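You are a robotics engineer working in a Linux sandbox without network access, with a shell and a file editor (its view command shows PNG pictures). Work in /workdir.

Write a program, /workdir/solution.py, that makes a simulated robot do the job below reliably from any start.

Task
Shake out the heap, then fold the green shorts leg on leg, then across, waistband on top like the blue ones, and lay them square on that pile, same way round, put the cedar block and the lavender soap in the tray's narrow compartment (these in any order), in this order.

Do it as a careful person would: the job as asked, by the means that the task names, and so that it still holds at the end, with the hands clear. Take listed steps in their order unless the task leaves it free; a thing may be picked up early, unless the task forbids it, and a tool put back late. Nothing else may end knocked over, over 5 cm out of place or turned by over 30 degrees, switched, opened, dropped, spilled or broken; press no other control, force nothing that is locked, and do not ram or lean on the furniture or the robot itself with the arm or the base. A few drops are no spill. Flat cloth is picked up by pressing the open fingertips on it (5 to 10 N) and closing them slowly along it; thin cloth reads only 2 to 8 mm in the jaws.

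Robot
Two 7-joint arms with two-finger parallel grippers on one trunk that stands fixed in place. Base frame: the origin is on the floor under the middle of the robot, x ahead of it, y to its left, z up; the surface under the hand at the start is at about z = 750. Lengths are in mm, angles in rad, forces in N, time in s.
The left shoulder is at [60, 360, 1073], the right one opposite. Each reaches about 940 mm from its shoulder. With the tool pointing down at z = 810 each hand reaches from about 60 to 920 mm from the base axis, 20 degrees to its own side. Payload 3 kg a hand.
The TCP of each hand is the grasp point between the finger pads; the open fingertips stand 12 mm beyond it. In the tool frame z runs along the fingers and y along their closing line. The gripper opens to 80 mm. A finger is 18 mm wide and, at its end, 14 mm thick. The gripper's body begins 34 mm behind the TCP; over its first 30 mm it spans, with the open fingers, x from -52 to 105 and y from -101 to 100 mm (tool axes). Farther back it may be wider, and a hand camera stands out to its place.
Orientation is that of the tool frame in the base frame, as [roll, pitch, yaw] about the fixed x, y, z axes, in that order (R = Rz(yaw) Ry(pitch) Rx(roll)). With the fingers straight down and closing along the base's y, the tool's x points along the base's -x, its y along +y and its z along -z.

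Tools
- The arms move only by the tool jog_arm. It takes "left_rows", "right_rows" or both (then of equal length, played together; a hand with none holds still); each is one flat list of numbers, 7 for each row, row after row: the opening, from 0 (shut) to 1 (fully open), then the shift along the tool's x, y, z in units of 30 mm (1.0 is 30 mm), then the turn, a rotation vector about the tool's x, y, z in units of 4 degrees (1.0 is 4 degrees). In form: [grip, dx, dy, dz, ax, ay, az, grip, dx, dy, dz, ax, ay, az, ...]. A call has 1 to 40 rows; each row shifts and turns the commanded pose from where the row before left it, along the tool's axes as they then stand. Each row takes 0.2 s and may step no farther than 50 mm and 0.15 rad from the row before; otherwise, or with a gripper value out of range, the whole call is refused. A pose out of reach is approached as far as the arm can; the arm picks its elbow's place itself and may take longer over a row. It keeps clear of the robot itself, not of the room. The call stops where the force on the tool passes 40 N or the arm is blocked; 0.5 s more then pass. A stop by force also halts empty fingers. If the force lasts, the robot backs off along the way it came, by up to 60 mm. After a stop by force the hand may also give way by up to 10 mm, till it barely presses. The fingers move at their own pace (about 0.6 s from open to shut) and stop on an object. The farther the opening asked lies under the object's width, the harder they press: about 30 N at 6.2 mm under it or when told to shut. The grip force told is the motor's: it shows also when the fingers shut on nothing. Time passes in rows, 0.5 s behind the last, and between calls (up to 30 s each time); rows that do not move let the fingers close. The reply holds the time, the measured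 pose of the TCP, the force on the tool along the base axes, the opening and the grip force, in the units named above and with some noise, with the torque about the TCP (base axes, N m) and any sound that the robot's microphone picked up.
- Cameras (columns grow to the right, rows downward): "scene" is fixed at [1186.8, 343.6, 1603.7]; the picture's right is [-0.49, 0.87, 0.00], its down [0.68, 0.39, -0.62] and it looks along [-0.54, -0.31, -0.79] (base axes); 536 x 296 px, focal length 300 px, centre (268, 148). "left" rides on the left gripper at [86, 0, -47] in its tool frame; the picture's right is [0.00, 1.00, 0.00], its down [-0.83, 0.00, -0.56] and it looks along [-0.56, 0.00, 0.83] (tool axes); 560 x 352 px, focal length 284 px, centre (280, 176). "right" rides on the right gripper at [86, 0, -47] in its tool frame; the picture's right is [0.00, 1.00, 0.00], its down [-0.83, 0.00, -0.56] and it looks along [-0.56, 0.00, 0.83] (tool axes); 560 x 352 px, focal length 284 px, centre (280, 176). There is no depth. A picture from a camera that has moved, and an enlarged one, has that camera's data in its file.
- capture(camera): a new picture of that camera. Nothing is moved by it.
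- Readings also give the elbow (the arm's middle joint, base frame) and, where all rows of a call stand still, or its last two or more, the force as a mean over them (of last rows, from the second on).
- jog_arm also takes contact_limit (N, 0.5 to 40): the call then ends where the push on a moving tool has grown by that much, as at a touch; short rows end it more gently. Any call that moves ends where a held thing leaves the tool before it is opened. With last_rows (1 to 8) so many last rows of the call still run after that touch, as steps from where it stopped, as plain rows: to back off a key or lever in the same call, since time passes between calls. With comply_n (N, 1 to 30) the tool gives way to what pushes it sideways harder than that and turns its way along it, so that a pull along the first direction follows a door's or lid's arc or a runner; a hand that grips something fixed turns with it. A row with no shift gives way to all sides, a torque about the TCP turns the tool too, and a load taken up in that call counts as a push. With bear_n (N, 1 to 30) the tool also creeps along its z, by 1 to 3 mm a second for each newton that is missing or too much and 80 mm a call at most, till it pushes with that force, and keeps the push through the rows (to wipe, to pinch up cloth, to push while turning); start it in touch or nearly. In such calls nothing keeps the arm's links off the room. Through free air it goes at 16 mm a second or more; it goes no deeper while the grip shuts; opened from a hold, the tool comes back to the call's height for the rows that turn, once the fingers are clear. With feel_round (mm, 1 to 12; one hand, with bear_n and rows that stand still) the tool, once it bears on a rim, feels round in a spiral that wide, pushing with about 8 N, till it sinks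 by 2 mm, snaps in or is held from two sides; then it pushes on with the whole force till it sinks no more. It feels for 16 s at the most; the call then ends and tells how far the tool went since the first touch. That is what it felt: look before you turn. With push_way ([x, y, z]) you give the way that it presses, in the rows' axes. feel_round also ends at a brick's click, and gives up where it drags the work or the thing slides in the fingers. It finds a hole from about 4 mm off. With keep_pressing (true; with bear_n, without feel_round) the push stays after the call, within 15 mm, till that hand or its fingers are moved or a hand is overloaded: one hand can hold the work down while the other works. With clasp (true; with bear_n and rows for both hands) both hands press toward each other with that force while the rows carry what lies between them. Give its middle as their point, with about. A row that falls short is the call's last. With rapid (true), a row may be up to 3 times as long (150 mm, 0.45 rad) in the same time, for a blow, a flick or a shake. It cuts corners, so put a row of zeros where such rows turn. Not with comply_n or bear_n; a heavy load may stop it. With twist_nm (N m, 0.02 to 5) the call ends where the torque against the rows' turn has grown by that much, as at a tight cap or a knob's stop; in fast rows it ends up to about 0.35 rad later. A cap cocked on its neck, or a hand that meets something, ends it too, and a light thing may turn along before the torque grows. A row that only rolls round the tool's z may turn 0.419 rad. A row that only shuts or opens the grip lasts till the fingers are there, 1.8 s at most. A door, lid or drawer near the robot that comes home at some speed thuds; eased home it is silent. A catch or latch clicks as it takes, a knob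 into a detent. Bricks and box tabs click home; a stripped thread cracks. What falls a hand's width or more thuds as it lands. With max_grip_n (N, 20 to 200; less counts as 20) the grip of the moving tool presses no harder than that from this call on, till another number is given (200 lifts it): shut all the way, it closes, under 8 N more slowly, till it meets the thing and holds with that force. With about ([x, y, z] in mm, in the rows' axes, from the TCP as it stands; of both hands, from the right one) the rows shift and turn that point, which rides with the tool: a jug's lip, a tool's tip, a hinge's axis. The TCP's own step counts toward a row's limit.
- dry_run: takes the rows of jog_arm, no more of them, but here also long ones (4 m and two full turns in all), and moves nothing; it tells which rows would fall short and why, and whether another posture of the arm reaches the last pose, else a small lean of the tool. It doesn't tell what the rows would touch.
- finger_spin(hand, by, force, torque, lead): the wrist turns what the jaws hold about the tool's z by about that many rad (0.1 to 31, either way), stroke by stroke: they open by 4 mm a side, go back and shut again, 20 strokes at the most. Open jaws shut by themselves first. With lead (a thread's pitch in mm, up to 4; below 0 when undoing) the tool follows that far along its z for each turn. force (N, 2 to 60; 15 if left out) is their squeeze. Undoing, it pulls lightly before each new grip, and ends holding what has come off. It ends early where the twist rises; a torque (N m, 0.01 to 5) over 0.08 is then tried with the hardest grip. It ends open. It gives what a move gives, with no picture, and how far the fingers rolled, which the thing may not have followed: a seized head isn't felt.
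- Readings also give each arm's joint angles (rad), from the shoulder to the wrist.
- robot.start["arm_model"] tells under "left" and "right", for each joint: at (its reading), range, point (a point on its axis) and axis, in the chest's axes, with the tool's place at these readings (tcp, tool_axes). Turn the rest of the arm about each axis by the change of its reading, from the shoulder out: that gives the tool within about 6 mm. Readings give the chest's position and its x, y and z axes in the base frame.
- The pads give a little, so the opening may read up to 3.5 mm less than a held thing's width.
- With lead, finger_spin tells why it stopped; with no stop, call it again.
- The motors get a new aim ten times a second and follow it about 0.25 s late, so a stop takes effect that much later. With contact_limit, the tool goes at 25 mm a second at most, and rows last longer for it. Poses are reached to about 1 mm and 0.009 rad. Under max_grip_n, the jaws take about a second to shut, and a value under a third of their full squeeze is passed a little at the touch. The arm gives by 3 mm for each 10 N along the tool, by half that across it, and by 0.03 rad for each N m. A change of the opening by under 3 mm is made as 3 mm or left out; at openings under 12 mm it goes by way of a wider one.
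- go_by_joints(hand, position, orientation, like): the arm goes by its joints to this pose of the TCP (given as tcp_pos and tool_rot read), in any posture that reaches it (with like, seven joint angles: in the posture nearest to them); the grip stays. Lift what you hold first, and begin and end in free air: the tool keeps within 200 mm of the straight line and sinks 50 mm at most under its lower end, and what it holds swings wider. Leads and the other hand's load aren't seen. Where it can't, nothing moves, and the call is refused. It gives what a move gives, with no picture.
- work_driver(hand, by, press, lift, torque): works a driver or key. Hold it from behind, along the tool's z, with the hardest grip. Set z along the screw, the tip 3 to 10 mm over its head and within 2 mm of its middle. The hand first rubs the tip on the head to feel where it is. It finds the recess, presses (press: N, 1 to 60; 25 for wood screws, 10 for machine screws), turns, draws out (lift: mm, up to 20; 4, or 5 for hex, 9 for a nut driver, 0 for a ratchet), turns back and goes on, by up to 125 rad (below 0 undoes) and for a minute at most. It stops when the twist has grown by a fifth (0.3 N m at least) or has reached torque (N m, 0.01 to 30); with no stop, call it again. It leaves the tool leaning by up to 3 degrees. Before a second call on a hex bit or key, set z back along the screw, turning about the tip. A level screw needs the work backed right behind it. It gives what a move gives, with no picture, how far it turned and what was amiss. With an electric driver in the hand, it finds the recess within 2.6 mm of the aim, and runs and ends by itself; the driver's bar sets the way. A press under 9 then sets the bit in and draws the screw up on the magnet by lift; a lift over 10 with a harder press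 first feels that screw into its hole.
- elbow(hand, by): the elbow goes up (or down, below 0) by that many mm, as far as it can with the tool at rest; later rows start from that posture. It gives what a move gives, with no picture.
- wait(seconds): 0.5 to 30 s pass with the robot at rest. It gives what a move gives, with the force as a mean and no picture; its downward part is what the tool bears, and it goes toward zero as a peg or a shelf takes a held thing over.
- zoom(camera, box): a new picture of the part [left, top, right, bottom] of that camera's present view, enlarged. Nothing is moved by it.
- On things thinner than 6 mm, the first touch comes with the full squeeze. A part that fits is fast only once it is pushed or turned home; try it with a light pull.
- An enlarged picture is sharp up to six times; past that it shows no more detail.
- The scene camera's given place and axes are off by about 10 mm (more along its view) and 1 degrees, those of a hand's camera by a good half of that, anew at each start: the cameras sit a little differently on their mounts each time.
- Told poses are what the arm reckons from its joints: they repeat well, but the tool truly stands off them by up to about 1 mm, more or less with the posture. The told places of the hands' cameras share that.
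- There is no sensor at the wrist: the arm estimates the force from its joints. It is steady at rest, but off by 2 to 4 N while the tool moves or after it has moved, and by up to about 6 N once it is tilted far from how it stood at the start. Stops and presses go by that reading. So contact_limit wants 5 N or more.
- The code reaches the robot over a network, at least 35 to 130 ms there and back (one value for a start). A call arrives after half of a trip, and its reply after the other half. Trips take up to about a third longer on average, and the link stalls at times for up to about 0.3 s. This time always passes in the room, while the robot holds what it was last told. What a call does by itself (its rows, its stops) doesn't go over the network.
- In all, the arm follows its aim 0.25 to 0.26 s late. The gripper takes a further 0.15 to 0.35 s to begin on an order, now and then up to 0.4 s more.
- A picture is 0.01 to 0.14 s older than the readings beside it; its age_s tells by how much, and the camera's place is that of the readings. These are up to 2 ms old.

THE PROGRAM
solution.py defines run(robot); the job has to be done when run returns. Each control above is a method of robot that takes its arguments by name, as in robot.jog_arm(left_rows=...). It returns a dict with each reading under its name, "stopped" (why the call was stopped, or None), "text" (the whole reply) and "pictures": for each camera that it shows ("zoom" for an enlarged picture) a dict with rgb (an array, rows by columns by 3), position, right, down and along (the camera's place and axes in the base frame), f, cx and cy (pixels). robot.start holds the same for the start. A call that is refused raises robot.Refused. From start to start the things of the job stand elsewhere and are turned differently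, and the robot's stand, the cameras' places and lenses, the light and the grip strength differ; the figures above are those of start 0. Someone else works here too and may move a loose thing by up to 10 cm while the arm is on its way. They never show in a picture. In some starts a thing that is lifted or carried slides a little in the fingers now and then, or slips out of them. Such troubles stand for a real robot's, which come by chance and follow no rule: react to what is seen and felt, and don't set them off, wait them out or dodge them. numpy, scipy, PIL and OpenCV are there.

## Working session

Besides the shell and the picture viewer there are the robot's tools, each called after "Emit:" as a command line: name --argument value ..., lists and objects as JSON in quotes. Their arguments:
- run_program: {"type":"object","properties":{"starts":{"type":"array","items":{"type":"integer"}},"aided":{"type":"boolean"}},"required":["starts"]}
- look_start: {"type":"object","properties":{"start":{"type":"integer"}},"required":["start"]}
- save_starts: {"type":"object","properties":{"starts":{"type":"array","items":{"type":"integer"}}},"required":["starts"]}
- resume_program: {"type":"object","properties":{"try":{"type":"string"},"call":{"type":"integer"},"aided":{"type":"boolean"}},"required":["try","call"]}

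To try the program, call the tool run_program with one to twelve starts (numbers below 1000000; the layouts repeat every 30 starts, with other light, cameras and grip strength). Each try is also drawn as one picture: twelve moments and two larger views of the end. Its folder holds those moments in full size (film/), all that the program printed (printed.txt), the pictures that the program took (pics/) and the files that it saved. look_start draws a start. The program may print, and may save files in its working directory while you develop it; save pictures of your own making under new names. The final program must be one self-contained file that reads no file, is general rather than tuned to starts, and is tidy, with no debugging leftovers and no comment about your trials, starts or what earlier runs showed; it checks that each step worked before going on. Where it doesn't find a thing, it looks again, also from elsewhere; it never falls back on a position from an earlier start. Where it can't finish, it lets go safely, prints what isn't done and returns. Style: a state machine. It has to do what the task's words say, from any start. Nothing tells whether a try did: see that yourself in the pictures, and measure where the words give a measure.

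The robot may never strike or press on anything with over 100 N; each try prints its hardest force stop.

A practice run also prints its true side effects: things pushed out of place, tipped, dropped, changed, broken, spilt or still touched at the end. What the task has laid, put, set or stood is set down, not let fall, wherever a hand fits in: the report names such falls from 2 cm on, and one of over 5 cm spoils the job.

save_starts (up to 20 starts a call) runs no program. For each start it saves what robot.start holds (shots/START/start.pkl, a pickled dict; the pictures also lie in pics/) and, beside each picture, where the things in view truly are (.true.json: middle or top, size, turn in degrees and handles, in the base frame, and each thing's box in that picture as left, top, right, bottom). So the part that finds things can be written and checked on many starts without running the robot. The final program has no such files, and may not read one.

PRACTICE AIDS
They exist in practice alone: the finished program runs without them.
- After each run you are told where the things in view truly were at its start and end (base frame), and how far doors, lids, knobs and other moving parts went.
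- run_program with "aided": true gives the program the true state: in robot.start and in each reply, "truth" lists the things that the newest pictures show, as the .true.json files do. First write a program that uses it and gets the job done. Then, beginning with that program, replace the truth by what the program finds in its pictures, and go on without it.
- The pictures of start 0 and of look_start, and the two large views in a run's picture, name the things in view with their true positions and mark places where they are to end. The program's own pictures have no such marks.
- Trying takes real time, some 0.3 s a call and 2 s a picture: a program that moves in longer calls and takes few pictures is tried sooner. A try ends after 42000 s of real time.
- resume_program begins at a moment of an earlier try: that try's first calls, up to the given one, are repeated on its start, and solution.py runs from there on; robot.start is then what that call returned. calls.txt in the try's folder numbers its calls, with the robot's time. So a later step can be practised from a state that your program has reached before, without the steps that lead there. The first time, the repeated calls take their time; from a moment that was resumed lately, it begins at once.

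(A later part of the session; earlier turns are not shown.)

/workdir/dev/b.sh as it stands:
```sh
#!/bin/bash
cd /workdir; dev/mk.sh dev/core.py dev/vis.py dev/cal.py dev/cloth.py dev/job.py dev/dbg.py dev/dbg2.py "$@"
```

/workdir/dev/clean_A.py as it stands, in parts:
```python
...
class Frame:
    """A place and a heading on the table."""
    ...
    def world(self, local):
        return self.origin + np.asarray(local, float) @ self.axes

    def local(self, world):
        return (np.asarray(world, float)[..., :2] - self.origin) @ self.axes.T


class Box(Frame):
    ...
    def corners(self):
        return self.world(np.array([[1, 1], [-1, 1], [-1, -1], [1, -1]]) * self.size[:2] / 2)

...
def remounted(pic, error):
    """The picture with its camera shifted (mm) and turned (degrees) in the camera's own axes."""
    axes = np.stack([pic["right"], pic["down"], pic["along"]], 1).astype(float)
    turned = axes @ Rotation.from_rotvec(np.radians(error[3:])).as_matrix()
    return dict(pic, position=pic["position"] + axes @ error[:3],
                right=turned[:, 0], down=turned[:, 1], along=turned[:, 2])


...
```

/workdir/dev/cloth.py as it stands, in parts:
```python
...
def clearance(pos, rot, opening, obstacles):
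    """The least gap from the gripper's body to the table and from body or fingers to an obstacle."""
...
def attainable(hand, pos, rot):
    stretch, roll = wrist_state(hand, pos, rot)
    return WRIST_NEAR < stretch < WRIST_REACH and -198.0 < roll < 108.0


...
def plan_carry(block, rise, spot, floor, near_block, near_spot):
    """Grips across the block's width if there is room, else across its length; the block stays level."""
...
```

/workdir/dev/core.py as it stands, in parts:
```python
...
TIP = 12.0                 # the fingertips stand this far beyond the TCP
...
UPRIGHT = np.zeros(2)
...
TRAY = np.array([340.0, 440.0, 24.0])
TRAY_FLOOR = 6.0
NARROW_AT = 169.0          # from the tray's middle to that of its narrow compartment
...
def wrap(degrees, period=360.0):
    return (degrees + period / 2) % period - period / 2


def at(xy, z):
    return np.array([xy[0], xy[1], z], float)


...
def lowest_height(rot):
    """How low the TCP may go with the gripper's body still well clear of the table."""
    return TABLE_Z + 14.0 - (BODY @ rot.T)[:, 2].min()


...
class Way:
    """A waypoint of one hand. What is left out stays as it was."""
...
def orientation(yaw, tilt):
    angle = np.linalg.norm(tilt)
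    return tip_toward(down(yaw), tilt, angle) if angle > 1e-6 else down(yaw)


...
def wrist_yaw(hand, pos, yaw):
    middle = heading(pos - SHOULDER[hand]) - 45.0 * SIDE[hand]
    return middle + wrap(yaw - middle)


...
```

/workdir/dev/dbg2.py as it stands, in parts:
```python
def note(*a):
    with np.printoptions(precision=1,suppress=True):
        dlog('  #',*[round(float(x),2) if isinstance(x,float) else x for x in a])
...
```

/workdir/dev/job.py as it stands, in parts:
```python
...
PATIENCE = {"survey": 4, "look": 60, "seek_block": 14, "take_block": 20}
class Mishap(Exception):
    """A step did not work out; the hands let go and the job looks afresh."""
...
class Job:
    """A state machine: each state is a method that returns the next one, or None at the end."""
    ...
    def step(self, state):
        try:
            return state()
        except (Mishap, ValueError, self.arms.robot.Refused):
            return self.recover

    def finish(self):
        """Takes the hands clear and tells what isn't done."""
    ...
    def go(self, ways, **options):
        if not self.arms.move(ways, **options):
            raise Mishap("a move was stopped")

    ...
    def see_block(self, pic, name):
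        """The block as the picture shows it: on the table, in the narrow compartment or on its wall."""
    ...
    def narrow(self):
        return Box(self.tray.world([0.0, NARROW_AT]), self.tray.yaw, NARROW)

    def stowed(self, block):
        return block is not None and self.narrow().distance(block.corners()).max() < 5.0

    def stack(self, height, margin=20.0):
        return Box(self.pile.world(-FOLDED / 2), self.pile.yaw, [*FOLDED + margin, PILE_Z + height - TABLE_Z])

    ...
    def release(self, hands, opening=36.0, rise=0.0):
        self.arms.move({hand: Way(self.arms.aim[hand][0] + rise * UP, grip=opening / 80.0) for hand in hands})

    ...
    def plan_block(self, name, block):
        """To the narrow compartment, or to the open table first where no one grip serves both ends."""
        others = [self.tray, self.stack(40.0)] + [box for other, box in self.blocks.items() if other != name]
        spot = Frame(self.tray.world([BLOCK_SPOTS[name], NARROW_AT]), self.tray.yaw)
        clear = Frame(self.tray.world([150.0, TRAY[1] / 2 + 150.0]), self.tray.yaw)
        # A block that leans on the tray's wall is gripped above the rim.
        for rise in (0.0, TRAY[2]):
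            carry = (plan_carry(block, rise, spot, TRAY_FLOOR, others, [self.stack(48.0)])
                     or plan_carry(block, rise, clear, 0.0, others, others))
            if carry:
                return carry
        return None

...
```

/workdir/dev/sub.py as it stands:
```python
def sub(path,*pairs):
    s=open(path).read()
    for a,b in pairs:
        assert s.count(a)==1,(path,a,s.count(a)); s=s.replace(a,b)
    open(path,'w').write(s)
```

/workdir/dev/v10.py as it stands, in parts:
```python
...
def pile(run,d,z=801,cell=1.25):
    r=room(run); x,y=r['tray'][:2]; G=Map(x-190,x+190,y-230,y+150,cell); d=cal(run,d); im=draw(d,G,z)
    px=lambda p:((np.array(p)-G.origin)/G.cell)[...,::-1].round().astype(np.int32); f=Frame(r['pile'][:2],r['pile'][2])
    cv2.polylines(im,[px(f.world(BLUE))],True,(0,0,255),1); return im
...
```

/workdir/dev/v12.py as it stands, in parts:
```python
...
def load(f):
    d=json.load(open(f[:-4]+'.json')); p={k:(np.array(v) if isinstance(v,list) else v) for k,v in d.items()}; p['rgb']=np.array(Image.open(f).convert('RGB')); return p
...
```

```bash
cd /workdir; cat > /tmp/dbg.py <<'E'
import sys; sys.argv=['','032','138']
exec(open('/workdir/dev/v12.py').read())
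p=remounted(load(run+'/pics/162_right.png'),M[1]); b=job.see_block(p,'lavender soap'); print(b.origin,b.yaw,job.blocks, job.tray.origin,job.tray.yaw,job.pile.origin)
for yaw in (b.yaw+90,b.yaw-90,b.yaw,b.yaw+180):
    pos=at(b.origin,791); y=wrist_yaw('right',pos,yaw); rot=orientation(y,UPRIGHT)
    print(round(y),attainable('right',pos,rot),lowest_height(rot),[clearance(pos,rot,80,[o]) for o in (job.tray,job.stack(40))])
spot = Frame(job.tray.world([75, NARROW_AT]), job.tray.yaw)
print(plan_carry(b,24.,spot,6.,[job.tray],[job.stack(48)]))
E
python3 /tmp/dbg.py; grep -n "def plan_carry" -A25 dev/cloth.py | head -30
```

```text
start138 146c:-4 148c:-6 162c:-6 162l:7([72. 27.] None 1.3s) 164c:-5 164l:7([72. 27.] None 1.2s) 166c:-4 166l:6([72. 27.] None 1.3s) 168c:-4 168l:6([72. 27.] None 1.3s)
225:def plan_carry(block, rise, spot, floor, near_block, near_spot):
226-    """Grips across the block's width if there is room, else across its length; the block stays level."""
227-    outward = unit(block.origin - SHOULDER["right"][:2])
228-    options = [(cost + abs(lean) + 3.0 * side + 2.0 * abs(off), quarter, spare, flip + off, lean, side, end)
229-               for cost, quarter, spare in ((0, 0, 24), (8, 0, 16), (25, 90, 14), (40, 0, 10))
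230-               for flip in (0, 180) for off in (0, -10, 10) for end in (90, -90)
231-               for lean in (0, -10, 10, -20, -25, -30) for side in (0, 4, 8, 12, 16)]
232-    for _, quarter, spare, flip, lean, side, end in sorted(options):
233-        opening = min(block.size[0 if quarter else 1] + spare, 80.0)
234-        pos = at(block.origin, TABLE_Z + rise + TIP + 5.0 + opening / 2 * np.sin(np.radians(side)))
235-        yaw = wrist_yaw("right", pos, block.yaw + quarter + flip)
236-        slant = np.array([lean, side * np.sign(direction(yaw + 90.0) @ outward)])
237-        take = Way(pos, yaw, slant @ Frame(pos, yaw).axes, opening / 80.0)
238-        pos = at(spot.world([0.0, 10.0 if quarter else 1.0]), pos[2] + floor)
239-        yaw = wrist_yaw("right", pos, spot.yaw + end)
240-        put = Way(pos, yaw, slant @ Frame(pos, yaw).axes)
241-        if all(attainable("right", way.pos, orientation(way.yaw, way.tilt))
242-               and way.pos[2] > lowest_height(orientation(way.yaw, way.tilt))
243-               and clearance(way.pos, orientation(way.yaw, way.tilt), opening, boxes) > 4.0
244-               for way, boxes in ((take, near_block), (put, near_spot))):
245-            return Carry(take, put, block.size[0 if quarter else 1])
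246-    return NoneTraceback (most recent call last):
  File "/tmp/dbg.py", line 3, in <module>
    p=remounted(load(run+'/pics/162_right.png'),M[1]); b=job.see_block(p,'lavender soap'); print(b.origin,b.yaw,job.blocks, job.tray.origin,job.tray.yaw,job.pile.origin)
                ~~~~^^^^^^^^^^^^^^^^^^^^^^^^^^^
  File "<string>", line 6, in load
FileNotFoundError: [Errno 2] No such file or directory: '/workdir/runs/032_start146/pics/162_right.json'
```

```bash
cd /workdir; sed -i "s#^p=remounted#run='/workdir/runs/032_start138'\np=remounted#" /tmp/dbg.py; python3 /tmp/dbg.py
```

```text
start138 146c:-4 148c:-6 162c:-6 162l:7([72. 27.] None 1.3s) 164c:-5 164l:7([72. 27.] None 1.3s) 166c:-4 166l:6([72. 27.] None 1.3s) 168c:-4 168l:6([72. 27.] None 1.3s)
[ 620.46710184 -157.39056432] 1.0568705250626151 {'cedar block': <__main__.Box object at 0x7facd1b88c20>, 'lavender soap': <__main__.Box object at 0x7facd1b88d00>} [ 539.46058278 -349.71313086] -2.719211216333472 [ 676.40339844 -244.75394525]
91 True 730.0 [np.float64(5.0), np.float64(0.0)]
-89 False 730.0 [np.float64(5.0), np.float64(14.975775751601873)]
1 True 730.0 [np.float64(5.0), np.float64(0.0)]
181 True 730.0 [np.float64(5.0), np.float64(0.0)]
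None
```

```bash
cd /workdir; python3 - <<'E'
exec(open('dev/sub.py').read())
sub('dev/cloth.py',
 ("def plan_carry(block, rise, spot, floor, near_block, near_spot):","def plan_carry(block, tips_height, spot, floor, near_block, near_spot):"),
 ("TABLE_Z + rise + TIP + 5.0 + opening / 2","TABLE_Z + tips_height + TIP + opening / 2"))
sub('dev/job.py',
 ('''        others = [self.tray, self.stack(40.0)] + [box''','''        others = [self.stack(40.0)] + [box'''),
 ('''        for rise in (0.0, TRAY[2]):
            carry = (plan_carry(block, rise, spot, TRAY_FLOOR, others, [self.stack(48.0)])
                     or plan_carry(block, rise, clear, 0.0, others, others))
''','''        for tips_height, near in ((5.0, others + [self.tray]), (TRAY[2] + 3.0, others)):
            carry = (plan_carry(block, tips_height, spot, TRAY_FLOOR, near, [self.stack(48.0)])
                     or plan_carry(block, tips_height, clear, 0.0, near, near))
'''),
 ("block.corners()).max() < 5.0","block.corners()).max() < 2.5"))
E
python3 dev/v12.py 032 138
cat > dev/e20.py <<'E'

import random
_put=Job.put_block
def put_block(self):
    name=self.loose[0]
    if name in self.dropped: return _put(self)
    self.dropped.add(name)
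    take,put=self.carry.take,self.carry.put; height=take.pos[2]+48.0
    start,end=self.tray.local(take.pos),self.tray.local(put.pos); beside=TRAY[1]/2+45.0
    off=self.rng.uniform(24,70) if self.carry.width>50 else self.rng.uniform(12,80)
    self.go({"right":[Way(at(take.pos,height)),Way(at(self.tray.world([start[0],beside]),height)),Way(at(self.tray.world([end[0],beside]),height),put.yaw,put.tilt),Way(at(self.tray.world([end[0],NARROW_AT+off]),height))]},step=30.0)
    self.release(["right"],80.0*take.grip); note('DROP',name,off,self.carry.width)
    raise Mishap('dropped for the test')
Job.put_block=put_block
_see=Job.see_block
def see_block(self,pic,name):
    b=_see(self,pic,name); t=[t for t in self.arms.last.get('truth',[]) if t['name']==name]
    note('SEEN',name,b and self.narrow().local(b.origin),b and wrap(b.yaw-self.tray.yaw,180.),t and self.narrow().local(t[0]['centre']),t and t[0]['centre'][2]); return b
Job.see_block=see_block
def run(robot):
    job=Job(robot); job.dropped=set(); job.rng=random.Random(round(robot.start['left_tcp_pos'][0]*10+robot.start['pictures']['scene']['position'][0]*7))
    job.step(job.survey); job.recover=job.put_back; job.visits['shake_out']=1; job.neat=True
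    state=job.seek_block
    while state:
        name=state.__name__; job.visits[name]+=1
        state=job.step(state) if job.visits[name]<=PATIENCE.get(name,100) else job.finish()
E
cat dev/dbg.py; dev/b.sh dev/e20.py
```

```text
start138 146c:-4 148c:-6 162c:-6 162l:7([72. 27.] (array([ 620., -157.,  789.]), 91, array([  0., -10.]), np.float64(66.0)) 0.7s) 164c:-5 164l:7([72. 27.] (array([ 621., -158.,  789.]), 91, array([  0., -10.]), np.float64(66.0)) 0.7s) 166c:-4 166l:6([72. 27.] (array([ 620., -157.,  789.]), 89, array([ -0., -10.]), np.float64(66.0)) 0.7s) 168c:-4 168l:6([72. 27.] (array([ 620., -157.,  789.]), 89, array([ -0., -10.]), np.float64(66.0)) 0.6s)

import time as _time, pickle as _pickle
_T0=_time.time(); _LOG=open('log.txt','w'); _DATA=[]
def dlog(*a):
    print(*a,file=_LOG,flush=True)
_call=Arms.call
def _logged(self,name,**k):
    r=_call(self,name,**k)
    self.n=getattr(self,'n',0)+1
    if name=='go_by_joints' or name=='capture' and getattr(self,'tag','') in('look','check_legs','check_pile'): dlog('  % joints',name,*[np.round(self.last[h+'_joint angles'],1) for h in HANDS])
    extra=[l for l in r['text'].split('\n') if not l.startswith(('stops so far','left_','right_','chest','clock','left joints','right joints','pictures'))]
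    t=truth(r) or {}
    if name in('capture','zoom'):
        for c,p in r['pictures'].items():
            _pickle.dump({'pic':p,'cam':k['camera'],'truth':r.get('truth'),'tcp':{h:(self.pos(h),self.rot(h),self.gap(h)) for h in HANDS},'tag':getattr(self,'tag','')},open(f'p{self.n:03d}.pkl','wb'))
        dlog(f"[{self.n}] {name} {k['camera']} {getattr(self,'tag','')}")
    else:
        f=lambda v:' '.join(f'{x:.0f}' for x in v)
        dlog(f"[{self.n} {r.get('clock',0):.1f}s {_time.time()-_T0:.0f}r] {getattr(self,'tag','')} "+' '.join(f"{h[0].upper()}({f(self.pos(h))}) g{self.gap(h)} f({f(self.force(h))})" for h in HANDS),'|',' / '.join(f(c) for c in t.get('own_corners',[])+[t.get('neck',[])]),t.get('lies_open',''),t.get('top_z',''),' '.join(extra)[:400])
    return r
Arms.call=_logged
_play=Arms.play
def _played(self,tracks,**o):
    ok=_play(self,tracks,**o)
    if not ok and not self.last['stopped']:
        dlog('  # OFF',{h:((self.pos(h)-t[-1][0]).round(),round(Rotation.from_matrix(t[-1][1].T@self.rot(h)).magnitude(),3),np.round(self.last[h+'_joint angles'],2)) for h,t in tracks.items()})
    return ok
Arms.play=_played
def truth(r,name='green shorts'):
    for x in r.get('truth') or []:
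        if x['name']==name: return x
def variant(robot,n):
    return int(abs(robot.start['left_tcp_pos'][0]*10+robot.start['right_tcp_pos'][1]*30))%n
```

Emit:
run_program --starts '[0,2,5,7,9,11,14,16,18,21,23,26]' --aided true

```text
start 0: the program ran to its end; ended at 125 s after 74 calls; force stops 0; side effects: none; picture: runs/033_start0/film.png
truly, at the start (base frame, mm): green shorts middle [586.0, 105.0, 781.0], its own corners (two of the hem, then the upper outer ends) [[633.0, 90.0, 751.0], [623.0, 213.0, 751.0], [514.0, 226.0, 755.0], [488.0, 66.0, 752.0]], the middle of its top edge [561.0, 175.0, 751.0], 19% lying open; cedar block middle [776.0, -199.0, 761.0], turned -108.0 degrees; tray's narrow compartment top [552.0, -178.0, 756.0], turned -92.0 degrees; lavender soap middle [777.0, -335.0, 762.0], turned -93.0 degrees; folded blue shorts middle [545.0, -392.0, 780.0], turned -92.0 degrees; pine linen tray middle [545.0, -347.0, 762.0], turned -92.0 degrees; folded blue shorts middle [528.0, -402.0, 764.0], turned -93.0 degrees
truly, at the end (base frame, mm): green shorts middle [586.0, 105.0, 781.0], its own corners (two of the hem, then the upper outer ends) [[633.0, 90.0, 751.0], [623.0, 213.0, 751.0], [514.0, 226.0, 755.0], [488.0, 66.0, 752.0]], the middle of its top edge [561.0, 175.0, 751.0], 19% lying open; cedar block middle [507.0, -175.0, 767.0], turned 87.0 degrees; tray's narrow compartment top [552.0, -178.0, 756.0], turned -92.0 degrees; lavender soap middle [625.0, -175.0, 768.0], turned -3.0 degrees; folded blue shorts middle [545.0, -392.0, 780.0], turned -92.0 degrees; folded blue shorts middle [528.0, -402.0, 764.0], turned -93.0 degrees; pine linen tray middle [545.0, -347.0, 762.0], turned -92.0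 degrees
The job is done.

start 2: the program ran to its end; ended at 90 s after 64 calls; force stops 0; side effects: none; picture: runs/033_start2/film.png
truly, at the start (base frame, mm): green shorts middle [574.0, 115.0, 781.0], its own corners (two of the hem, then the upper outer ends) [[527.0, 129.0, 751.0], [537.0, 7.0, 751.0], [646.0, -6.0, 755.0], [672.0, 154.0, 752.0]], the middle of its top edge [599.0, 44.0, 751.0], 19% lying open; cedar block middle [770.0, -140.0, 761.0], turned -85.0 degrees; tray's narrow compartment top [545.0, -226.0, 756.0], turned -91.0 degrees; lavender soap middle [772.0, -308.0, 762.0], turned -61.0 degrees; pine linen tray middle [543.0, -395.0, 762.0], turned -91.0 degrees; folded blue shorts middle [544.0, -440.0, 780.0], turned -90.0 degrees; folded blue shorts middle [527.0, -452.0, 764.0], turned -91.0 degrees
truly, at the end (base frame, mm): green shorts middle [574.0, 115.0, 781.0], its own corners (two of the hem, then the upper outer ends) [[527.0, 129.0, 751.0], [537.0, 7.0, 751.0], [646.0, -6.0, 755.0], [672.0, 154.0, 752.0]], the middle of its top edge [599.0, 44.0, 751.0], 19% lying open; cedar block middle [502.0, -229.0, 767.0], turned -90.0 degrees; tray's narrow compartment top [545.0, -226.0, 756.0], turned -91.0 degrees; lavender soap middle [623.0, -224.0, 777.0], turned 3.0 degrees; folded blue shorts middle [544.0, -440.0, 780.0], turned -90.0 degrees; folded blue shorts middle [528.0, -452.0, 764.0], turned -91.0 degrees; pine linen tray middle [543.0, -395.0, 762.0], turned -91.0 degrees
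The job is done.

start 5: the program ran to its end; ended at 98 s after 59 calls; force stops 0; side effects: none; picture: runs/033_start5/film.png
truly, at the start (base frame, mm): green shorts middle [576.0, 117.0, 781.0], its own corners (two of the hem, then the upper outer ends) [[530.0, 158.0, 751.0], [550.0, 50.0, 751.0], [561.0, 39.0, 783.0], [470.0, 115.0, 752.0]], the middle of its top edge [610.0, 37.0, 807.0], 22% lying open; cedar block middle [791.0, -153.0, 761.0], turned -86.0 degrees; tray's narrow compartment top [546.0, -189.0, 756.0], turned -89.0 degrees; lavender soap middle [770.0, -306.0, 762.0], turned -72.0 degrees; folded blue shorts middle [549.0, -402.0, 780.0], turned -89.0 degrees; pine linen tray middle [547.0, -358.0, 762.0], turned -89.0 degrees; folded blue shorts middle [533.0, -414.0, 764.0], turned -90.0 degrees
truly, at the end (base frame, mm): green shorts middle [576.0, 117.0, 781.0], its own corners (two of the hem, then the upper outer ends) [[530.0, 158.0, 751.0], [550.0, 50.0, 751.0], [561.0, 39.0, 783.0], [470.0, 115.0, 752.0]], the middle of its top edge [610.0, 37.0, 807.0], 22% lying open; cedar block middle [501.0, -193.0, 767.0], turned 93.0 degrees; tray's narrow compartment top [546.0, -189.0, 756.0], turned -89.0 degrees; lavender soap middle [568.0, -195.0, 768.0], turned 3.0 degrees; folded blue shorts middle [549.0, -402.0, 780.0], turned -89.0 degrees; folded blue shorts middle [533.0, -414.0, 764.0], turned -90.0 degrees; pine linen tray middle [547.0, -358.0, 762.0], turned -89.0 degrees
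The job is done.

start 7: the program ran to its end; ended at 118 s after 78 calls; force stops 0; side effects: none; picture: runs/033_start7/film.png
truly, at the start (base frame, mm): green shorts middle [584.0, 103.0, 781.0], its own corners (two of the hem, then the upper outer ends) [[630.0, 62.0, 751.0], [610.0, 169.0, 751.0], [600.0, 181.0, 783.0], [690.0, 105.0, 752.0]], the middle of its top edge [550.0, 183.0, 807.0], 22% lying open; cedar block middle [783.0, -171.0, 761.0], turned -120.0 degrees; tray's narrow compartment top [550.0, -181.0, 756.0], turned -90.0 degrees; lavender soap middle [773.0, -325.0, 762.0], turned -90.0 degrees; folded blue shorts middle [551.0, -395.0, 780.0], turned -89.0 degrees; pine linen tray middle [550.0, -350.0, 762.0], turned -90.0 degrees; folded blue shorts middle [535.0, -407.0, 764.0], turned -91.0 degrees
truly, at the end (base frame, mm): green shorts middle [584.0, 103.0, 781.0], its own corners (two of the hem, then the upper outer ends) [[630.0, 62.0, 751.0], [610.0, 169.0, 751.0], [600.0, 181.0, 783.0], [690.0, 105.0, 752.0]], the middle of its top edge [550.0, 183.0, 807.0], 22% lying open; cedar block middle [505.0, -181.0, 767.0], turned -91.0 degrees; tray's narrow compartment top [550.0, -181.0, 756.0], turned -90.0 degrees; lavender soap middle [626.0, -86.0, 771.0], turned -14.0 degrees; folded blue shorts middle [551.0, -395.0, 780.0], turned -89.0 degrees; folded blue shorts middle [535.0, -407.0, 764.0], turned -91.0 degrees; pine linen tray middle [550.0, -350.0, 762.0], turned -90.0 degrees
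Not done: put the lavender soap in the narrow compartment.

start 9: the program ran to its end; ended at 100 s after 60 calls; force stops 0; side effects: none; picture: runs/033_start9/film.png
truly, at the start (base frame, mm): green shorts middle [586.0, 105.0, 781.0], its own corners (two of the hem, then the upper outer ends) [[633.0, 90.0, 751.0], [623.0, 213.0, 751.0], [514.0, 226.0, 755.0], [488.0, 66.0, 752.0]], the middle of its top edge [561.0, 175.0, 751.0], 19% lying open; cedar block middle [798.0, -137.0, 761.0], turned -70.0 degrees; tray's narrow compartment top [543.0, -224.0, 756.0], turned -93.0 degrees; lavender soap middle [784.0, -300.0, 762.0], turned -84.0 degrees; folded blue shorts middle [535.0, -438.0, 780.0], turned -92.0 degrees; pine linen tray middle [536.0, -393.0, 762.0], turned -93.0 degrees; folded blue shorts middle [518.0, -448.0, 764.0], turned -93.0 degrees
truly, at the end (base frame, mm): green shorts middle [586.0, 105.0, 781.0], its own corners (two of the hem, then the upper outer ends) [[633.0, 90.0, 751.0], [623.0, 213.0, 751.0], [514.0, 226.0, 755.0], [488.0, 66.0, 752.0]], the middle of its top edge [561.0, 175.0, 751.0], 19% lying open; cedar block middle [498.0, -222.0, 767.0], turned -93.0 degrees; tray's narrow compartment top [543.0, -224.0, 756.0], turned -93.0 degrees; lavender soap middle [618.0, -227.0, 768.0], turned -93.0 degrees; folded blue shorts middle [535.0, -438.0, 780.0], turned -92.0 degrees; folded blue shorts middle [518.0, -448.0, 764.0], turned -93.0 degrees; pine linen tray middle [536.0, -393.0, 762.0], turned -93.0 degrees
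The job is done.

start 11: the program ran to its end; ended at 92 s after 60 calls; force stops 0; side effects: none; picture: runs/033_start11/film.png
truly, at the start (base frame, mm): green shorts middle [574.0, 115.0, 781.0], its own corners (two of the hem, then the upper outer ends) [[527.0, 129.0, 751.0], [537.0, 7.0, 751.0], [646.0, -6.0, 755.0], [672.0, 154.0, 752.0]], the middle of its top edge [599.0, 44.0, 751.0], 19% lying open; cedar block middle [788.0, -157.0, 761.0], turned -112.0 degrees; tray's narrow compartment top [538.0, -193.0, 756.0], turned -89.0 degrees; lavender soap middle [795.0, -305.0, 762.0], turned -84.0 degrees; folded blue shorts middle [543.0, -406.0, 780.0], turned -88.0 degrees; folded blue shorts middle [527.0, -417.0, 764.0], turned -90.0 degrees; pine linen tray middle [541.0, -362.0, 762.0], turned -89.0 degrees
truly, at the end (base frame, mm): green shorts middle [574.0, 115.0, 781.0], its own corners (two of the hem, then the upper outer ends) [[527.0, 129.0, 751.0], [537.0, 7.0, 751.0], [646.0, -6.0, 755.0], [672.0, 154.0, 752.0]], the middle of its top edge [599.0, 44.0, 751.0], 19% lying open; cedar block middle [492.0, -201.0, 776.0], turned 91.0 degrees; tray's narrow compartment top [538.0, -193.0, 756.0], turned -89.0 degrees; lavender soap middle [611.0, -197.0, 768.0], turned -89.0 degrees; folded blue shorts middle [543.0, -406.0, 780.0], turned -88.0 degrees; folded blue shorts middle [527.0, -417.0, 764.0], turned -90.0 degrees; pine linen tray middle [541.0, -362.0, 762.0], turned -89.0 degrees
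The job is done.

start 14: the program ran to its end; ended at 140 s after 84 calls; force stops 0; side effects: none; picture: runs/033_start14/film.png
truly, at the start (base frame, mm): green shorts middle [576.0, 117.0, 781.0], its own corners (two of the hem, then the upper outer ends) [[530.0, 158.0, 751.0], [550.0, 50.0, 751.0], [561.0, 39.0, 783.0], [470.0, 115.0, 752.0]], the middle of its top edge [610.0, 37.0, 807.0], 22% lying open; cedar block middle [786.0, -152.0, 761.0], turned -102.0 degrees; tray's narrow compartment top [540.0, -220.0, 756.0], turned -89.0 degrees; lavender soap middle [782.0, -263.0, 762.0], turned -94.0 degrees; folded blue shorts middle [545.0, -434.0, 780.0], turned -88.0 degrees; pine linen tray middle [543.0, -389.0, 762.0], turned -89.0 degrees; folded blue shorts middle [529.0, -444.0, 764.0], turned -90.0 degrees
truly, at the end (base frame, mm): green shorts middle [576.0, 117.0, 781.0], its own corners (two of the hem, then the upper outer ends) [[530.0, 158.0, 751.0], [550.0, 50.0, 751.0], [561.0, 39.0, 783.0], [470.0, 115.0, 752.0]], the middle of its top edge [610.0, 37.0, 807.0], 22% lying open; cedar block middle [494.0, -222.0, 767.0], turned -89.0 degrees; tray's narrow compartment top [540.0, -220.0, 756.0], turned -89.0 degrees; lavender soap middle [613.0, -218.0, 768.0], turned 92.0 degrees; folded blue shorts middle [545.0, -434.0, 780.0], turned -88.0 degrees; folded blue shorts middle [529.0, -445.0, 764.0], turned -90.0 degrees; pine linen tray middle [543.0, -389.0, 762.0], turned -89.0 degrees
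The job is done.

start 16: the program ran to its end; ended at 106 s after 65 calls; force stops 0; side effects: none; picture: runs/033_start16/film.png
truly, at the start (base frame, mm): green shorts middle [574.0, 115.0, 781.0], its own corners (two of the hem, then the upper outer ends) [[527.0, 130.0, 751.0], [537.0, 7.0, 751.0], [646.0, -6.0, 755.0], [672.0, 154.0, 752.0]], the middle of its top edge [599.0, 45.0, 751.0], 19% lying open; cedar block middle [772.0, -137.0, 761.0], turned -71.0 degrees; tray's narrow compartment top [550.0, -196.0, 756.0], turned -90.0 degrees; lavender soap middle [788.0, -279.0, 762.0], turned -76.0 degrees; pine linen tray middle [551.0, -365.0, 762.0], turned -90.0 degrees; folded blue shorts middle [552.0, -410.0, 780.0], turned -89.0 degrees; folded blue shorts middle [536.0, -421.0, 764.0], turned -90.0 degrees
truly, at the end (base frame, mm): green shorts middle [574.0, 115.0, 781.0], its own corners (two of the hem, then the upper outer ends) [[527.0, 130.0, 751.0], [537.0, 7.0, 751.0], [646.0, -6.0, 755.0], [672.0, 154.0, 752.0]], the middle of its top edge [599.0, 45.0, 751.0], 19% lying open; cedar block middle [505.0, -196.0, 767.0], turned -89.0 degrees; tray's narrow compartment top [550.0, -196.0, 756.0], turned -90.0 degrees; lavender soap middle [624.0, -176.0, 768.0], turned 0.0 degrees; folded blue shorts middle [552.0, -410.0, 780.0], turned -89.0 degrees; folded blue shorts middle [536.0, -421.0, 764.0], turned -90.0 degrees; pine linen tray middle [551.0, -365.0, 762.0], turned -90.0 degrees
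The job is done.

start 18: the program ran to its end; ended at 93 s after 60 calls; force stops 0; side effects: none; picture: runs/033_start18/film.png
truly, at the start (base frame, mm): green shorts middle [574.0, 115.0, 781.0], its own corners (two of the hem, then the upper outer ends) [[527.0, 129.0, 751.0], [537.0, 7.0, 751.0], [646.0, -6.0, 755.0], [672.0, 154.0, 752.0]], the middle of its top edge [599.0, 44.0, 751.0], 19% lying open; cedar block middle [776.0, -199.0, 761.0], turned -95.0 degrees; tray's narrow compartment top [547.0, -181.0, 756.0], turned -93.0 degrees; lavender soap middle [778.0, -317.0, 762.0], turned -93.0 degrees; folded blue shorts middle [537.0, -394.0, 780.0], turned -92.0 degrees; pine linen tray middle [538.0, -349.0, 762.0], turned -93.0 degrees; folded blue shorts middle [520.0, -403.0, 764.0], turned -94.0 degrees
truly, at the end (base frame, mm): green shorts middle [574.0, 115.0, 781.0], its own corners (two of the hem, then the upper outer ends) [[527.0, 129.0, 751.0], [537.0, 7.0, 751.0], [646.0, -6.0, 755.0], [672.0, 154.0, 752.0]], the middle of its top edge [599.0, 44.0, 751.0], 19% lying open; cedar block middle [500.0, -177.0, 767.0], turned -93.0 degrees; tray's narrow compartment top [547.0, -181.0, 756.0], turned -93.0 degrees; lavender soap middle [621.0, -174.0, 768.0], turned 177.0 degrees; folded blue shorts middle [537.0, -394.0, 780.0], turned -92.0 degrees; folded blue shorts middle [520.0, -403.0, 764.0], turned -94.0 degrees; pine linen tray middle [538.0, -349.0, 762.0], turned -93.0 degrees
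The job is done.

start 21: the program ran to its end; ended at 93 s after 60 calls; force stops 0; side effects: none; picture: runs/033_start21/film.png
truly, at the start (base frame, mm): green shorts middle [586.0, 105.0, 781.0], its own corners (two of the hem, then the upper outer ends) [[633.0, 90.0, 751.0], [623.0, 212.0, 751.0], [514.0, 225.0, 755.0], [488.0, 66.0, 752.0]], the middle of its top edge [561.0, 175.0, 751.0], 19% lying open; cedar block middle [784.0, -185.0, 761.0], turned -66.0 degrees; tray's narrow compartment top [534.0, -202.0, 756.0], turned -89.0 degrees; lavender soap middle [778.0, -294.0, 762.0], turned -91.0 degrees; folded blue shorts middle [538.0, -416.0, 780.0], turned -89.0 degrees; pine linen tray middle [536.0, -371.0, 762.0], turned -89.0 degrees; folded blue shorts middle [522.0, -427.0, 764.0], turned -90.0 degrees
truly, at the end (base frame, mm): green shorts middle [586.0, 105.0, 781.0], its own corners (two of the hem, then the upper outer ends) [[633.0, 90.0, 751.0], [623.0, 212.0, 751.0], [514.0, 225.0, 755.0], [488.0, 66.0, 752.0]], the middle of its top edge [561.0, 175.0, 751.0], 19% lying open; cedar block middle [487.0, -207.0, 767.0], turned -91.0 degrees; tray's narrow compartment top [534.0, -202.0, 756.0], turned -89.0 degrees; lavender soap middle [608.0, -195.0, 768.0], turned -91.0 degrees; folded blue shorts middle [538.0, -416.0, 780.0], turned -89.0 degrees; folded blue shorts middle [522.0, -427.0, 764.0], turned -90.0 degrees; pine linen tray middle [536.0, -371.0, 762.0], turned -89.0 degrees
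The job is done.

start 23: the program ran to its end; ended at 98 s after 61 calls; force stops 0; side effects: none; picture: runs/033_start23/film.png
truly, at the start (base frame, mm): green shorts middle [626.0, 67.0, 781.0], its own corners (two of the hem, then the upper outer ends) [[580.0, 108.0, 751.0], [600.0, 1.0, 751.0], [611.0, -11.0, 783.0], [520.0, 65.0, 752.0]], the middle of its top edge [660.0, -13.0, 807.0], 22% lying open; cedar block middle [845.0, -204.0, 761.0], turned -75.0 degrees; tray's narrow compartment top [587.0, -238.0, 756.0], turned -91.0 degrees; lavender soap middle [836.0, -368.0, 762.0], turned -101.0 degrees; folded blue shorts middle [586.0, -452.0, 780.0], turned -90.0 degrees; pine linen tray middle [585.0, -407.0, 762.0], turned -91.0 degrees; folded blue shorts middle [569.0, -464.0, 764.0], turned -91.0 degrees
truly, at the end (base frame, mm): green shorts middle [626.0, 67.0, 781.0], its own corners (two of the hem, then the upper outer ends) [[580.0, 108.0, 751.0], [600.0, 1.0, 751.0], [611.0, -11.0, 783.0], [520.0, 65.0, 752.0]], the middle of its top edge [660.0, -13.0, 807.0], 22% lying open; cedar block middle [542.0, -245.0, 767.0], turned -92.0 degrees; tray's narrow compartment top [587.0, -238.0, 756.0], turned -91.0 degrees; lavender soap middle [663.0, -221.0, 768.0], turned -1.0 degrees; folded blue shorts middle [586.0, -452.0, 780.0], turned -90.0 degrees; pine linen tray middle [585.0, -407.0, 762.0], turned -91.0 degrees; folded blue shorts middle [569.0, -464.0, 764.0], turned -91.0 degrees
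The job is done.

start 26: the program ran to its end; ended at 99 s after 59 calls; force stops 0; side effects: none; picture: runs/033_start26/film.png
truly, at the start (base frame, mm): green shorts middle [586.0, 105.0, 781.0], its own corners (two of the hem, then the upper outer ends) [[633.0, 90.0, 751.0], [623.0, 212.0, 751.0], [514.0, 225.0, 755.0], [488.0, 66.0, 752.0]], the middle of its top edge [561.0, 175.0, 751.0], 19% lying open; cedar block middle [788.0, -191.0, 761.0], turned -90.0 degrees; tray's narrow compartment top [554.0, -197.0, 756.0], turned -90.0 degrees; lavender soap middle [782.0, -293.0, 762.0], turned -101.0 degrees; folded blue shorts middle [555.0, -411.0, 780.0], turned -89.0 degrees; folded blue shorts middle [539.0, -422.0, 764.0], turned -91.0 degrees; pine linen tray middle [554.0, -366.0, 762.0], turned -90.0 degrees
truly, at the end (base frame, mm): green shorts middle [586.0, 105.0, 781.0], its own corners (two of the hem, then the upper outer ends) [[633.0, 90.0, 751.0], [623.0, 212.0, 751.0], [514.0, 225.0, 755.0], [488.0, 66.0, 752.0]], the middle of its top edge [561.0, 175.0, 751.0], 19% lying open; cedar block middle [507.0, -197.0, 767.0], turned -90.0 degrees; tray's narrow compartment top [554.0, -197.0, 756.0], turned -90.0 degrees; lavender soap middle [628.0, -180.0, 768.0], turned 0.0 degrees; folded blue shorts middle [555.0, -411.0, 780.0], turned -89.0 degrees; folded blue shorts middle [539.0, -422.0, 764.0], turned -91.0 degrees; pine linen tray middle [554.0, -366.0, 762.0], turned -90.0 degrees
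The job is done.
```

```bash
cd /workdir; for s in 0 2 5 7 9 11 14 16 18 21 23 26; do echo "== $s"; grep -h 'DROP\|SEEN\|MISHAP\|# carry' runs/033_start$s/log.txt | awk '/DROP/{p=1} p' | sed -E "s/ *# //; s/lavender soap/soap/; s/cedar block/cedar/; s/carry ([a-z]+) .*'take': Way\(\[[ 0-9.-]* ([0-9]+)\.\],([-0-9]+),(\[[^]]*\]).*'width': [a-z0-9.]*\(([0-9]+).*/C z\2 \3 \4 w\5/; s/MISHAP put_block dropped.*//; s/SEEN //" | uniq | grep . | cut -c1-70 | tr '\n' '|' | cut -c1-1100; echo; done
```

```text
== 0
DROP cedar 75.34 40.0|cedar [-50.9  72.1] 67.67 [-45.4  72.8] 776.0|C z767 75 [ 3. 10.] w40|cedar None None [-45.4  72.8] 776.0|cedar [-53.   73.9] 76.43 [-45.4  72.8] 776.0|C z767 84 [ -2. -20.] w40|cedar [-45.6  67.8] -89.19 [-45.4  72.8] 776.0|C z767 -82 [-3. 20.] w40|cedar [-44.6  67.9] -85.85 [-45.4  72.8] 776.0|C z767 -88 [-1. 20.] w40|MISHAP put_block a move was stopped|cedar [-29.2  97.1] -24.55 [-28.4  96.6] 761.0|C z767 -27 [-18.   9.] w40|cedar [-30.6  96.6] -26.06 [-28.4  96.6] 761.0|C z767 -29 [-18.  10.] w40|cedar [-45.3   2.1] 89.02 [-44.3   1.8] 767.0|soap [ 230.9 -144.2] 88.53 [ 232.4 -146.3] 762.0|C z767 176 [20. -1.] w66|soap [ 233.3 -146.3] 89.87 [ 232.4 -146.3] 762.0|C z767 177 [20. -1.] w66|DROP soap 26.73 66.0|soap [72.5 25.9] 2.99 [73.8 25. ] 777.0|C z789 90 [  0. -10.] w66|soap [73.8 27.3] 0.44 [73.8 25. ] 777.0|C z789 -92 [ 0. 10.] w66|soap [73.9  4.9] 2.31 [73.6  7. ] 768.0|cedar [-44.5   2.2] -89.4 [-44.3   1.8] 767.0|soap [73.7  5.4] -0.79 [73.6  7. ] 768.0|

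== 2
DROP cedar 24.99 40.0|cedar [-55.5  24.3] -76.57 [-45.5  19.7] 777.0|C z789 103 [  2. -10.] w40|cedar [-47.6  26.8] -88.43 [-45.5  19.7] 777.0|C z789 92 [  0. -10.] w40|cedar [-46.6  27. ] 88.27 [-45.5  19.7] 777.0|C z789 88 [ -0. -10.] w40|cedar [-46.2   0.5] 89.48 [-45.5  -1.3] 767.0|soap [223.5 -77.9] -62.27 [224.5 -80.4] 762.0|C z770 28 [-16. -13.] w66|soap [223.6 -78.1] -61.28 [224.5 -80.4] 762.0|C z770 29 [-16. -13.] w66|DROP soap 56.38 66.0|soap [65.2 98.3] 9.98 [71.5 93.7] 771.0|C z767 -80 [-3. 20.] w66|soap [72.9 88.5] 8.94 [71.5 93.7] 771.0|C z767 99 [  3. -20.] w66|soap [69.1 99.4] 9.98 [71.5 93.7] 771.0|C z767 100 [  3. -20.] w66|soap [68.4 98.6] 5.2 [71.5 93.7] 771.0|C z767 95 [  2. -20.] w66|soap [74.9 10.1] -0.02 [75.5  3.7] 777.0|cedar [-46.3  -0.5] -89.25 [-45.5  -1.3] 767.0|soap [77.8  5.8] -0.02 [75.5  3.7] 777.0|

== 5
DROP cedar 50.79 40.0|cedar [-55.3  62.5] 55.53 [-47.1  64. ] 778.0|C z789 56 [-6. -8.] w40|cedar [-43.5  60.5] -77.06 [-47.1  64. ] 778.0|C z789 104 [  2. -10.] w40|cedar [-47.8  58.8] 85.27 [-47.1  64. ] 778.0|C z789 86 [ -1. -10.] w40|cedar [-44.7  -5. ] -88.48 [-44.9  -5.1] 767.0|soap [ 222.8 -118.9] -74.43 [ 222.8 -121.3] 762.0|C z767 196 [0. 0.] w66|soap [ 225.3 -120.4] -72.63 [ 222.8 -121.3] 762.0|C z767 198 [0. 0.] w66|DROP soap 32.39 66.0|soap [73.4 28.6] 1.79 [75.5 25.5] 778.0|C z789 -88 [0. 0.] w66|soap [76.  27.2] -0.68 [75.5 25.5] 778.0|C z789 -90 [-0. 10.] w66|MISHAP take_block the block is not in the fingers|soap [23.7 -7.6] 1.64 [22.1 -7.9] 768.0|cedar [-44.7  -4.1] -88.61 [-44.9  -5.1] 767.0|soap [22.4 -7.1] 2.01 [22.1 -7.9] 768.0|

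== 7
DROP cedar 38.61 40.0|cedar [-57.5  38. ] -73.65 [-45.3  32. ] 781.0|C z789 106 [  3. -10.] w40|cedar [-46.1  42.2] -87.25 [-45.3  32. ] 781.0|C z789 93 [  0. -10.] w40|cedar [-45.5  41.4] -87.64 [-45.3  32. ] 781.0|C z789 92 [  0. -10.] w40|cedar [-45.4   1.3] 88.35 [-45.3  -0. ] 767.0|soap [ 223.4 -140.3] 89.41 [ 222.4 -144.5] 762.0|C z770 180 [0. 4.] w66|soap [ 223.4 -143.8] -89.55 [ 222.4 -144.5] 762.0|C z770 181 [-0.  4.] w66|DROP soap 56.44 66.0|soap [ 71.2 102. ] -10.1 [75.8 94.7] 771.0|C z767 -10 [-20.   3.] w42|soap [82.1 94.2] -10.1 [75.8 94.7] 771.0|C z770 80 [ 4. -1.] w66|soap [ 76.9 103.8] -12.98 [75.8 94.7] 771.0|C z767 -13 [-19.   4.] w42|soap [81.7 93.8] -10.1 [75.8 94.7] 771.0|C z770 80 [ 4. -1.] w66|soap [ 77.  103.7] -11.3 [75.8 94.7] 771.0|C z767 169 [20. -4.] w42|soap [69.8 96.2] -10.1 [75.8 94.7] 771.0|C z770 80 [ 4. -1.] w66|soap [ 78.1 103.1] -12.05 [75.8 94.7] 771.0|C z767 168 [20. -4.] w42|soap [69.9 95.9] -10.1 [75.8 94.7] 771.0|C z770 80 [ 4. -1.] w66|soap [ 78.3 103.4] -11.58 [75.8 94.7] 771.0|C z767 169 [20. -4.] w42|soap [69.6 96.6] -10.1 [75.8 94.7] 77

== 9
DROP cedar 56.09 40.0|cedar [-52.7  64. ] 47.34 [-46.5  63.6] 778.0|C z789 45 [-7. -7.] w40|cedar [-42.3  63.8] -79.62 [-46.5  63.6] 778.0|C z767 -92 [ 1. 20.] w40|cedar [-45.8  58.2] -89.76 [-46.5  63.6] 778.0|C z789 88 [ -0. -10.] w40|cedar [-47.2   0.9] 88.44 [-45.7  -0.4] 767.0|soap [243.6 -64.1] -82.63 [243.5 -65.7] 762.0|C z767 185 [0. 0.] w66|soap [245.9 -65.1] -82.25 [243.5 -65.7] 762.0|C z767 95 [  2. -20.] w42|DROP soap 42.14 42.0|soap [69.9 41.5] -81.86 [74.9 34.9] 783.0|C z789 96 [  1. -10.] w42|soap [73.3 43.1] -88.88 [74.9 34.9] 783.0|C z789 89 [ -0. -10.] w42|soap [74.6  0.4] -88.6 [74.4 -0.1] 768.0|cedar [-47.2   2.1] 89.73 [-45.7  -0.4] 767.0|soap [74.9  1. ] -89.57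 [74.4 -0.1] 768.0|

== 11
DROP cedar 48.12 40.0|cedar [-62.6  54. ] 89.01 [-46.3  47.8] 785.0|C z789 90 [  0. -10.] w40|cedar [-44.2  57.6] -88.78 [-46.3  47.8] 785.0|C z789 92 [  0. -10.] w40|cedar [-46.2  56.3] -88.62 [-46.3  47.8] 785.0|C z789 92 [  0. -10.] w40|cedar [-47.3  -4.4] -86.65 [-46.2  -7.2] 776.0|soap [ 254.6 -115.3] -86.5 [ 254.9 -116.5] 762.0|C z767 94 [  2. -20.] w42|soap [ 254.4 -118.1] -85.43 [ 254.9 -116.5] 762.0|C z767 96 [  2. -20.] w42|DROP soap 62.25 42.0|soap [62.5 76.9] 79.01 [66.2 74.8] 776.0|C z767 80 [ -3. -20.] w42|soap [68.2 72.7] -85.1 [66.2 74.8] 776.0|C z767 96 [  2. -20.] w42|soap [73.6 -5.7] 89.01 [72.8 -5.3] 768.0|cedar [-50.4  -4.4] -87.58 [-46.2  -7.2] 776.0|soap [73.4 -4.8] 89.01 [72.8 -5.3] 768.0|

== 14
DROP cedar 62.11 40.0|cedar None None [-44.   67.2] 778.0|cedar [-52.   62.4] 76.9 [-44.   67.2] 778.0|C z767 -92 [ 1. 20.] w40|cedar [-42.7  60.8] -87.91 [-44.   67.2] 778.0|C z789 93 [  1. -10.] w40|cedar [-44.7  60.8] -89.81 [-44.   67.2] 778.0|C z767 -89 [-0. 20.] w40|MISHAP take_block the fingers came down on something|cedar None None [-44.9  71.2] 776.0|cedar [-52.3  67.4] 81.52 [-44.9  71.2] 776.0|C z767 -87 [-1. 20.] w40|cedar [-43.9  65. ] -87.66 [-44.9  71.2] 776.0|C z767 -87 [-1. 20.] w40|cedar [-44.3  65.8] -89.34 [-44.9  71.2] 776.0|C z767 -88 [-1. 20.] w40|cedar [-46.6  -1.9] 89.74 [-45.3   0.2] 767.0|soap [240.  -48.4] 86.27 [241.9 -46.3] 762.0|C z767 177 [0. 0.] w66|soap [243.2 -49. ] 88.91 [241.9 -46.3] 762.0|C z767 180 [0. 0.] w66|MISHAP take_block the block is not in the fingers|soap [317.  -60.4] 77.35 [318.7 -58.7] 762.0|C z769 -102 [ 8. 19.] w42|soap [318.7 -57.8] 77.1 [318.7 -58.7] 762.0|C z769 -102 [ 8. 19.] w42|DROP soap 34.55 42.0|soap [67.5 35.3] -84.75 [74.4 32.9] 781.0|C z789 96 [  1. -10.] w42|soap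 [73.2 38.5] -88.91 [74.4 32.9] 781.0|C z789 92 [  0. -10

== 16
DROP cedar 62.5 40.0|cedar [-55.9  67.8] 57.26 [-49.5  69.2] 777.0|C z789 58 [-5. -8.] w40|cedar [-46.7  67.2] -78.54 [-49.5  69.2] 777.0|C z767 -88 [-1. 20.] w40|cedar [-111.3  105.6] -83.81 [-111.1  105.8] 761.0|C z767 97 [  2. -20.] w40|cedar [-133.8  112. ] -84.95 [-135.   111.1] 761.0|C z767 96 [  2. -20.] w40|cedar [-134.1  111.6] -84.86 [-135.   111.1] 761.0|C z767 96 [  2. -20.] w40|cedar [-44.   2.] -89.48 [-45.3   0.1] 767.0|soap [237.7 -84.2] -77.39 [236.8 -86.1] 762.0|C z767 193 [0. 0.] w66|soap [239.1 -84.4] -76.97 [236.8 -86.1] 762.0|C z767 194 [0. 0.] w66|DROP soap 33.18 66.0|soap [72.1 29.9] 1.64 [74.  26.8] 778.0|C z789 -88 [0. 0.] w66|soap [74.1 27.7] 0.37 [74.  26.8] 778.0|C z789 -89 [0. 0.] w66|soap [73.8 21.2] -0.64 [73.9 18.8] 768.0|cedar [-44.2   1.4] -89.39 [-45.3   0.1] 767.0|soap [74.8 20. ] -0.64 [73.9 18.8] 768.0|

== 18
DROP cedar 22.03 40.0|cedar [-54.6  23.6] -74.21 [-45.7  19.5] 778.0|C z789 103 [  2. -10.] w40|cedar [-48.8  24.3] -89.53 [-45.7  19.5] 778.0|C z789 87 [ -0. -10.] w40|cedar [-48.5   2. ] 89.18 [-45.7   1.5] 767.0|soap [ 236.3 -120.8] 89.51 [ 239.7 -122.9] 762.0|C z767 176 [20. -1.] w66|soap [ 239.  -125.5] -89.72 [ 239.7 -122.9] 762.0|C z767 177 [20. -1.] w66|MISHAP put_block a move was stopped|soap [ 230.8 -123.5] 79.89 [ 233.8 -124.2] 762.0|C z767 167 [19. -5.] w66|soap [ 233.2 -126.8] 79.34 [ 233.8 -124.2] 762.0|C z767 166 [19. -5.] w66|soap [74.3 10. ] 0.41 [75.  11.2] 768.0|cedar [-46.6   1.7] -89.55 [-45.7   1.5] 767.0|soap [74.   9.6] 0.43 [75.  11.2] 768.0|

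== 21
DROP cedar 55.04 40.0|cedar [-56.5  64.4] 45.85 [-47.1  65.9] 778.0|C z789 46 [-7. -7.] w40|cedar [-43.6  62.4] -76.25 [-47.1  65.9] 778.0|C z767 -86 [-2. 20.] w40|cedar [-46.9  60.1] -88.3 [-47.1  65.9] 778.0|C z789 92 [  0. -10.] w40|cedar [-47.2  -4.5] 87.98 [-45.8  -3.1] 767.0|soap [242.5 -94.8] 87.8 [244.2 -93.4] 762.0|C z767 178 [0. 0.] w66|soap [245.9 -94.7] 89.1 [244.2 -93.4] 762.0|C z767 90 [ -0. -20.] w42|DROP soap 73.36 42.0|soap [89.1 82.6] 86.8 [87.2 86.4] 762.0|C z767 87 [ -1. -20.] w42|soap [86.8 80.5] 89.35 [87.2 86.4] 762.0|C z767 90 [  0. -20.] w42|soap [75.6  4.5] 88.57 [75.3  7.5] 768.0|cedar [-46.4  -5. ] 87.61 [-45.8  -3.1] 767.0|soap [75.  5.] 88.45 [75.3  7.5] 768.0|

== 23
DROP cedar 48.74 40.0|cedar [-59.2  53.4] -87.47 [-45.   48.4] 785.0|C z789 92 [  0. -10.] w40|cedar [-44.   56.4] 88.47 [-45.   48.4] 785.0|C z789 88 [ -0. -10.] w40|cedar [-44.5  56. ] -86.69 [-45.   48.4] 785.0|C z789 93 [  0. -10.] w40|cedar [-46.1  -5.7] 87.86 [-45.5  -6.7] 767.0|soap [ 249.2 -126.9] 79.24 [ 249.7 -126.9] 762.0|C z767 169 [0. 0.] w66|soap [ 251.  -127.9] 80.66 [ 249.7 -126.9] 762.0|C z770 170 [1. 4.] w66|DROP soap 28.29 66.0|soap [71.9 24.3] -1.14 [74.2 22.5] 777.0|C z789 -92 [0. 0.] w66|soap [75.4 21.8] -1.34 [74.2 22.5] 777.0|C z789 -92 [0. 0.] w66|soap [76.3 19.7] 0.54 [75.3 18.5] 768.0|cedar [-45.4  -5.9] 87.62 [-45.5  -6.7] 767.0|soap [75.7 19.5] -0.73 [75.3 18.5] 768.0|

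== 26
DROP cedar 79.33 40.0|cedar [-46.9  83.6] 77.64 [-43.5  86. ] 773.0|C z767 78 [ -4. -20.] w40|cedar [-44.3  80.9] -87.31 [-43.5  86. ] 773.0|C z767 93 [  1. -20.] w40|cedar [-46.   -0.8] 89.09 [-45.7   2. ] 767.0|soap [228.6 -96.2] 78.38 [229.2 -94.4] 762.0|C z767 168 [0. 0.] w66|soap [233.  -97.4] 79.91 [229.2 -94.4] 762.0|C z767 170 [0. 0.] w66|DROP soap 35.71 66.0|soap [73.9 27.7] 1.44 [75.4 27.8] 777.0|C z789 -88 [0. 0.] w66|soap [76.1 29.3] -0.09 [75.4 27.8] 777.0|C z789 90 [  0. -10.] w66|soap [75.7 14.9] -0.09 [75.4 18.8] 768.0|cedar [-44.4  -0.4] -88.77 [-45.7   2. ] 767.0|soap [75.5 16.4] -0.09 [75.4 18.8] 768.0|
```

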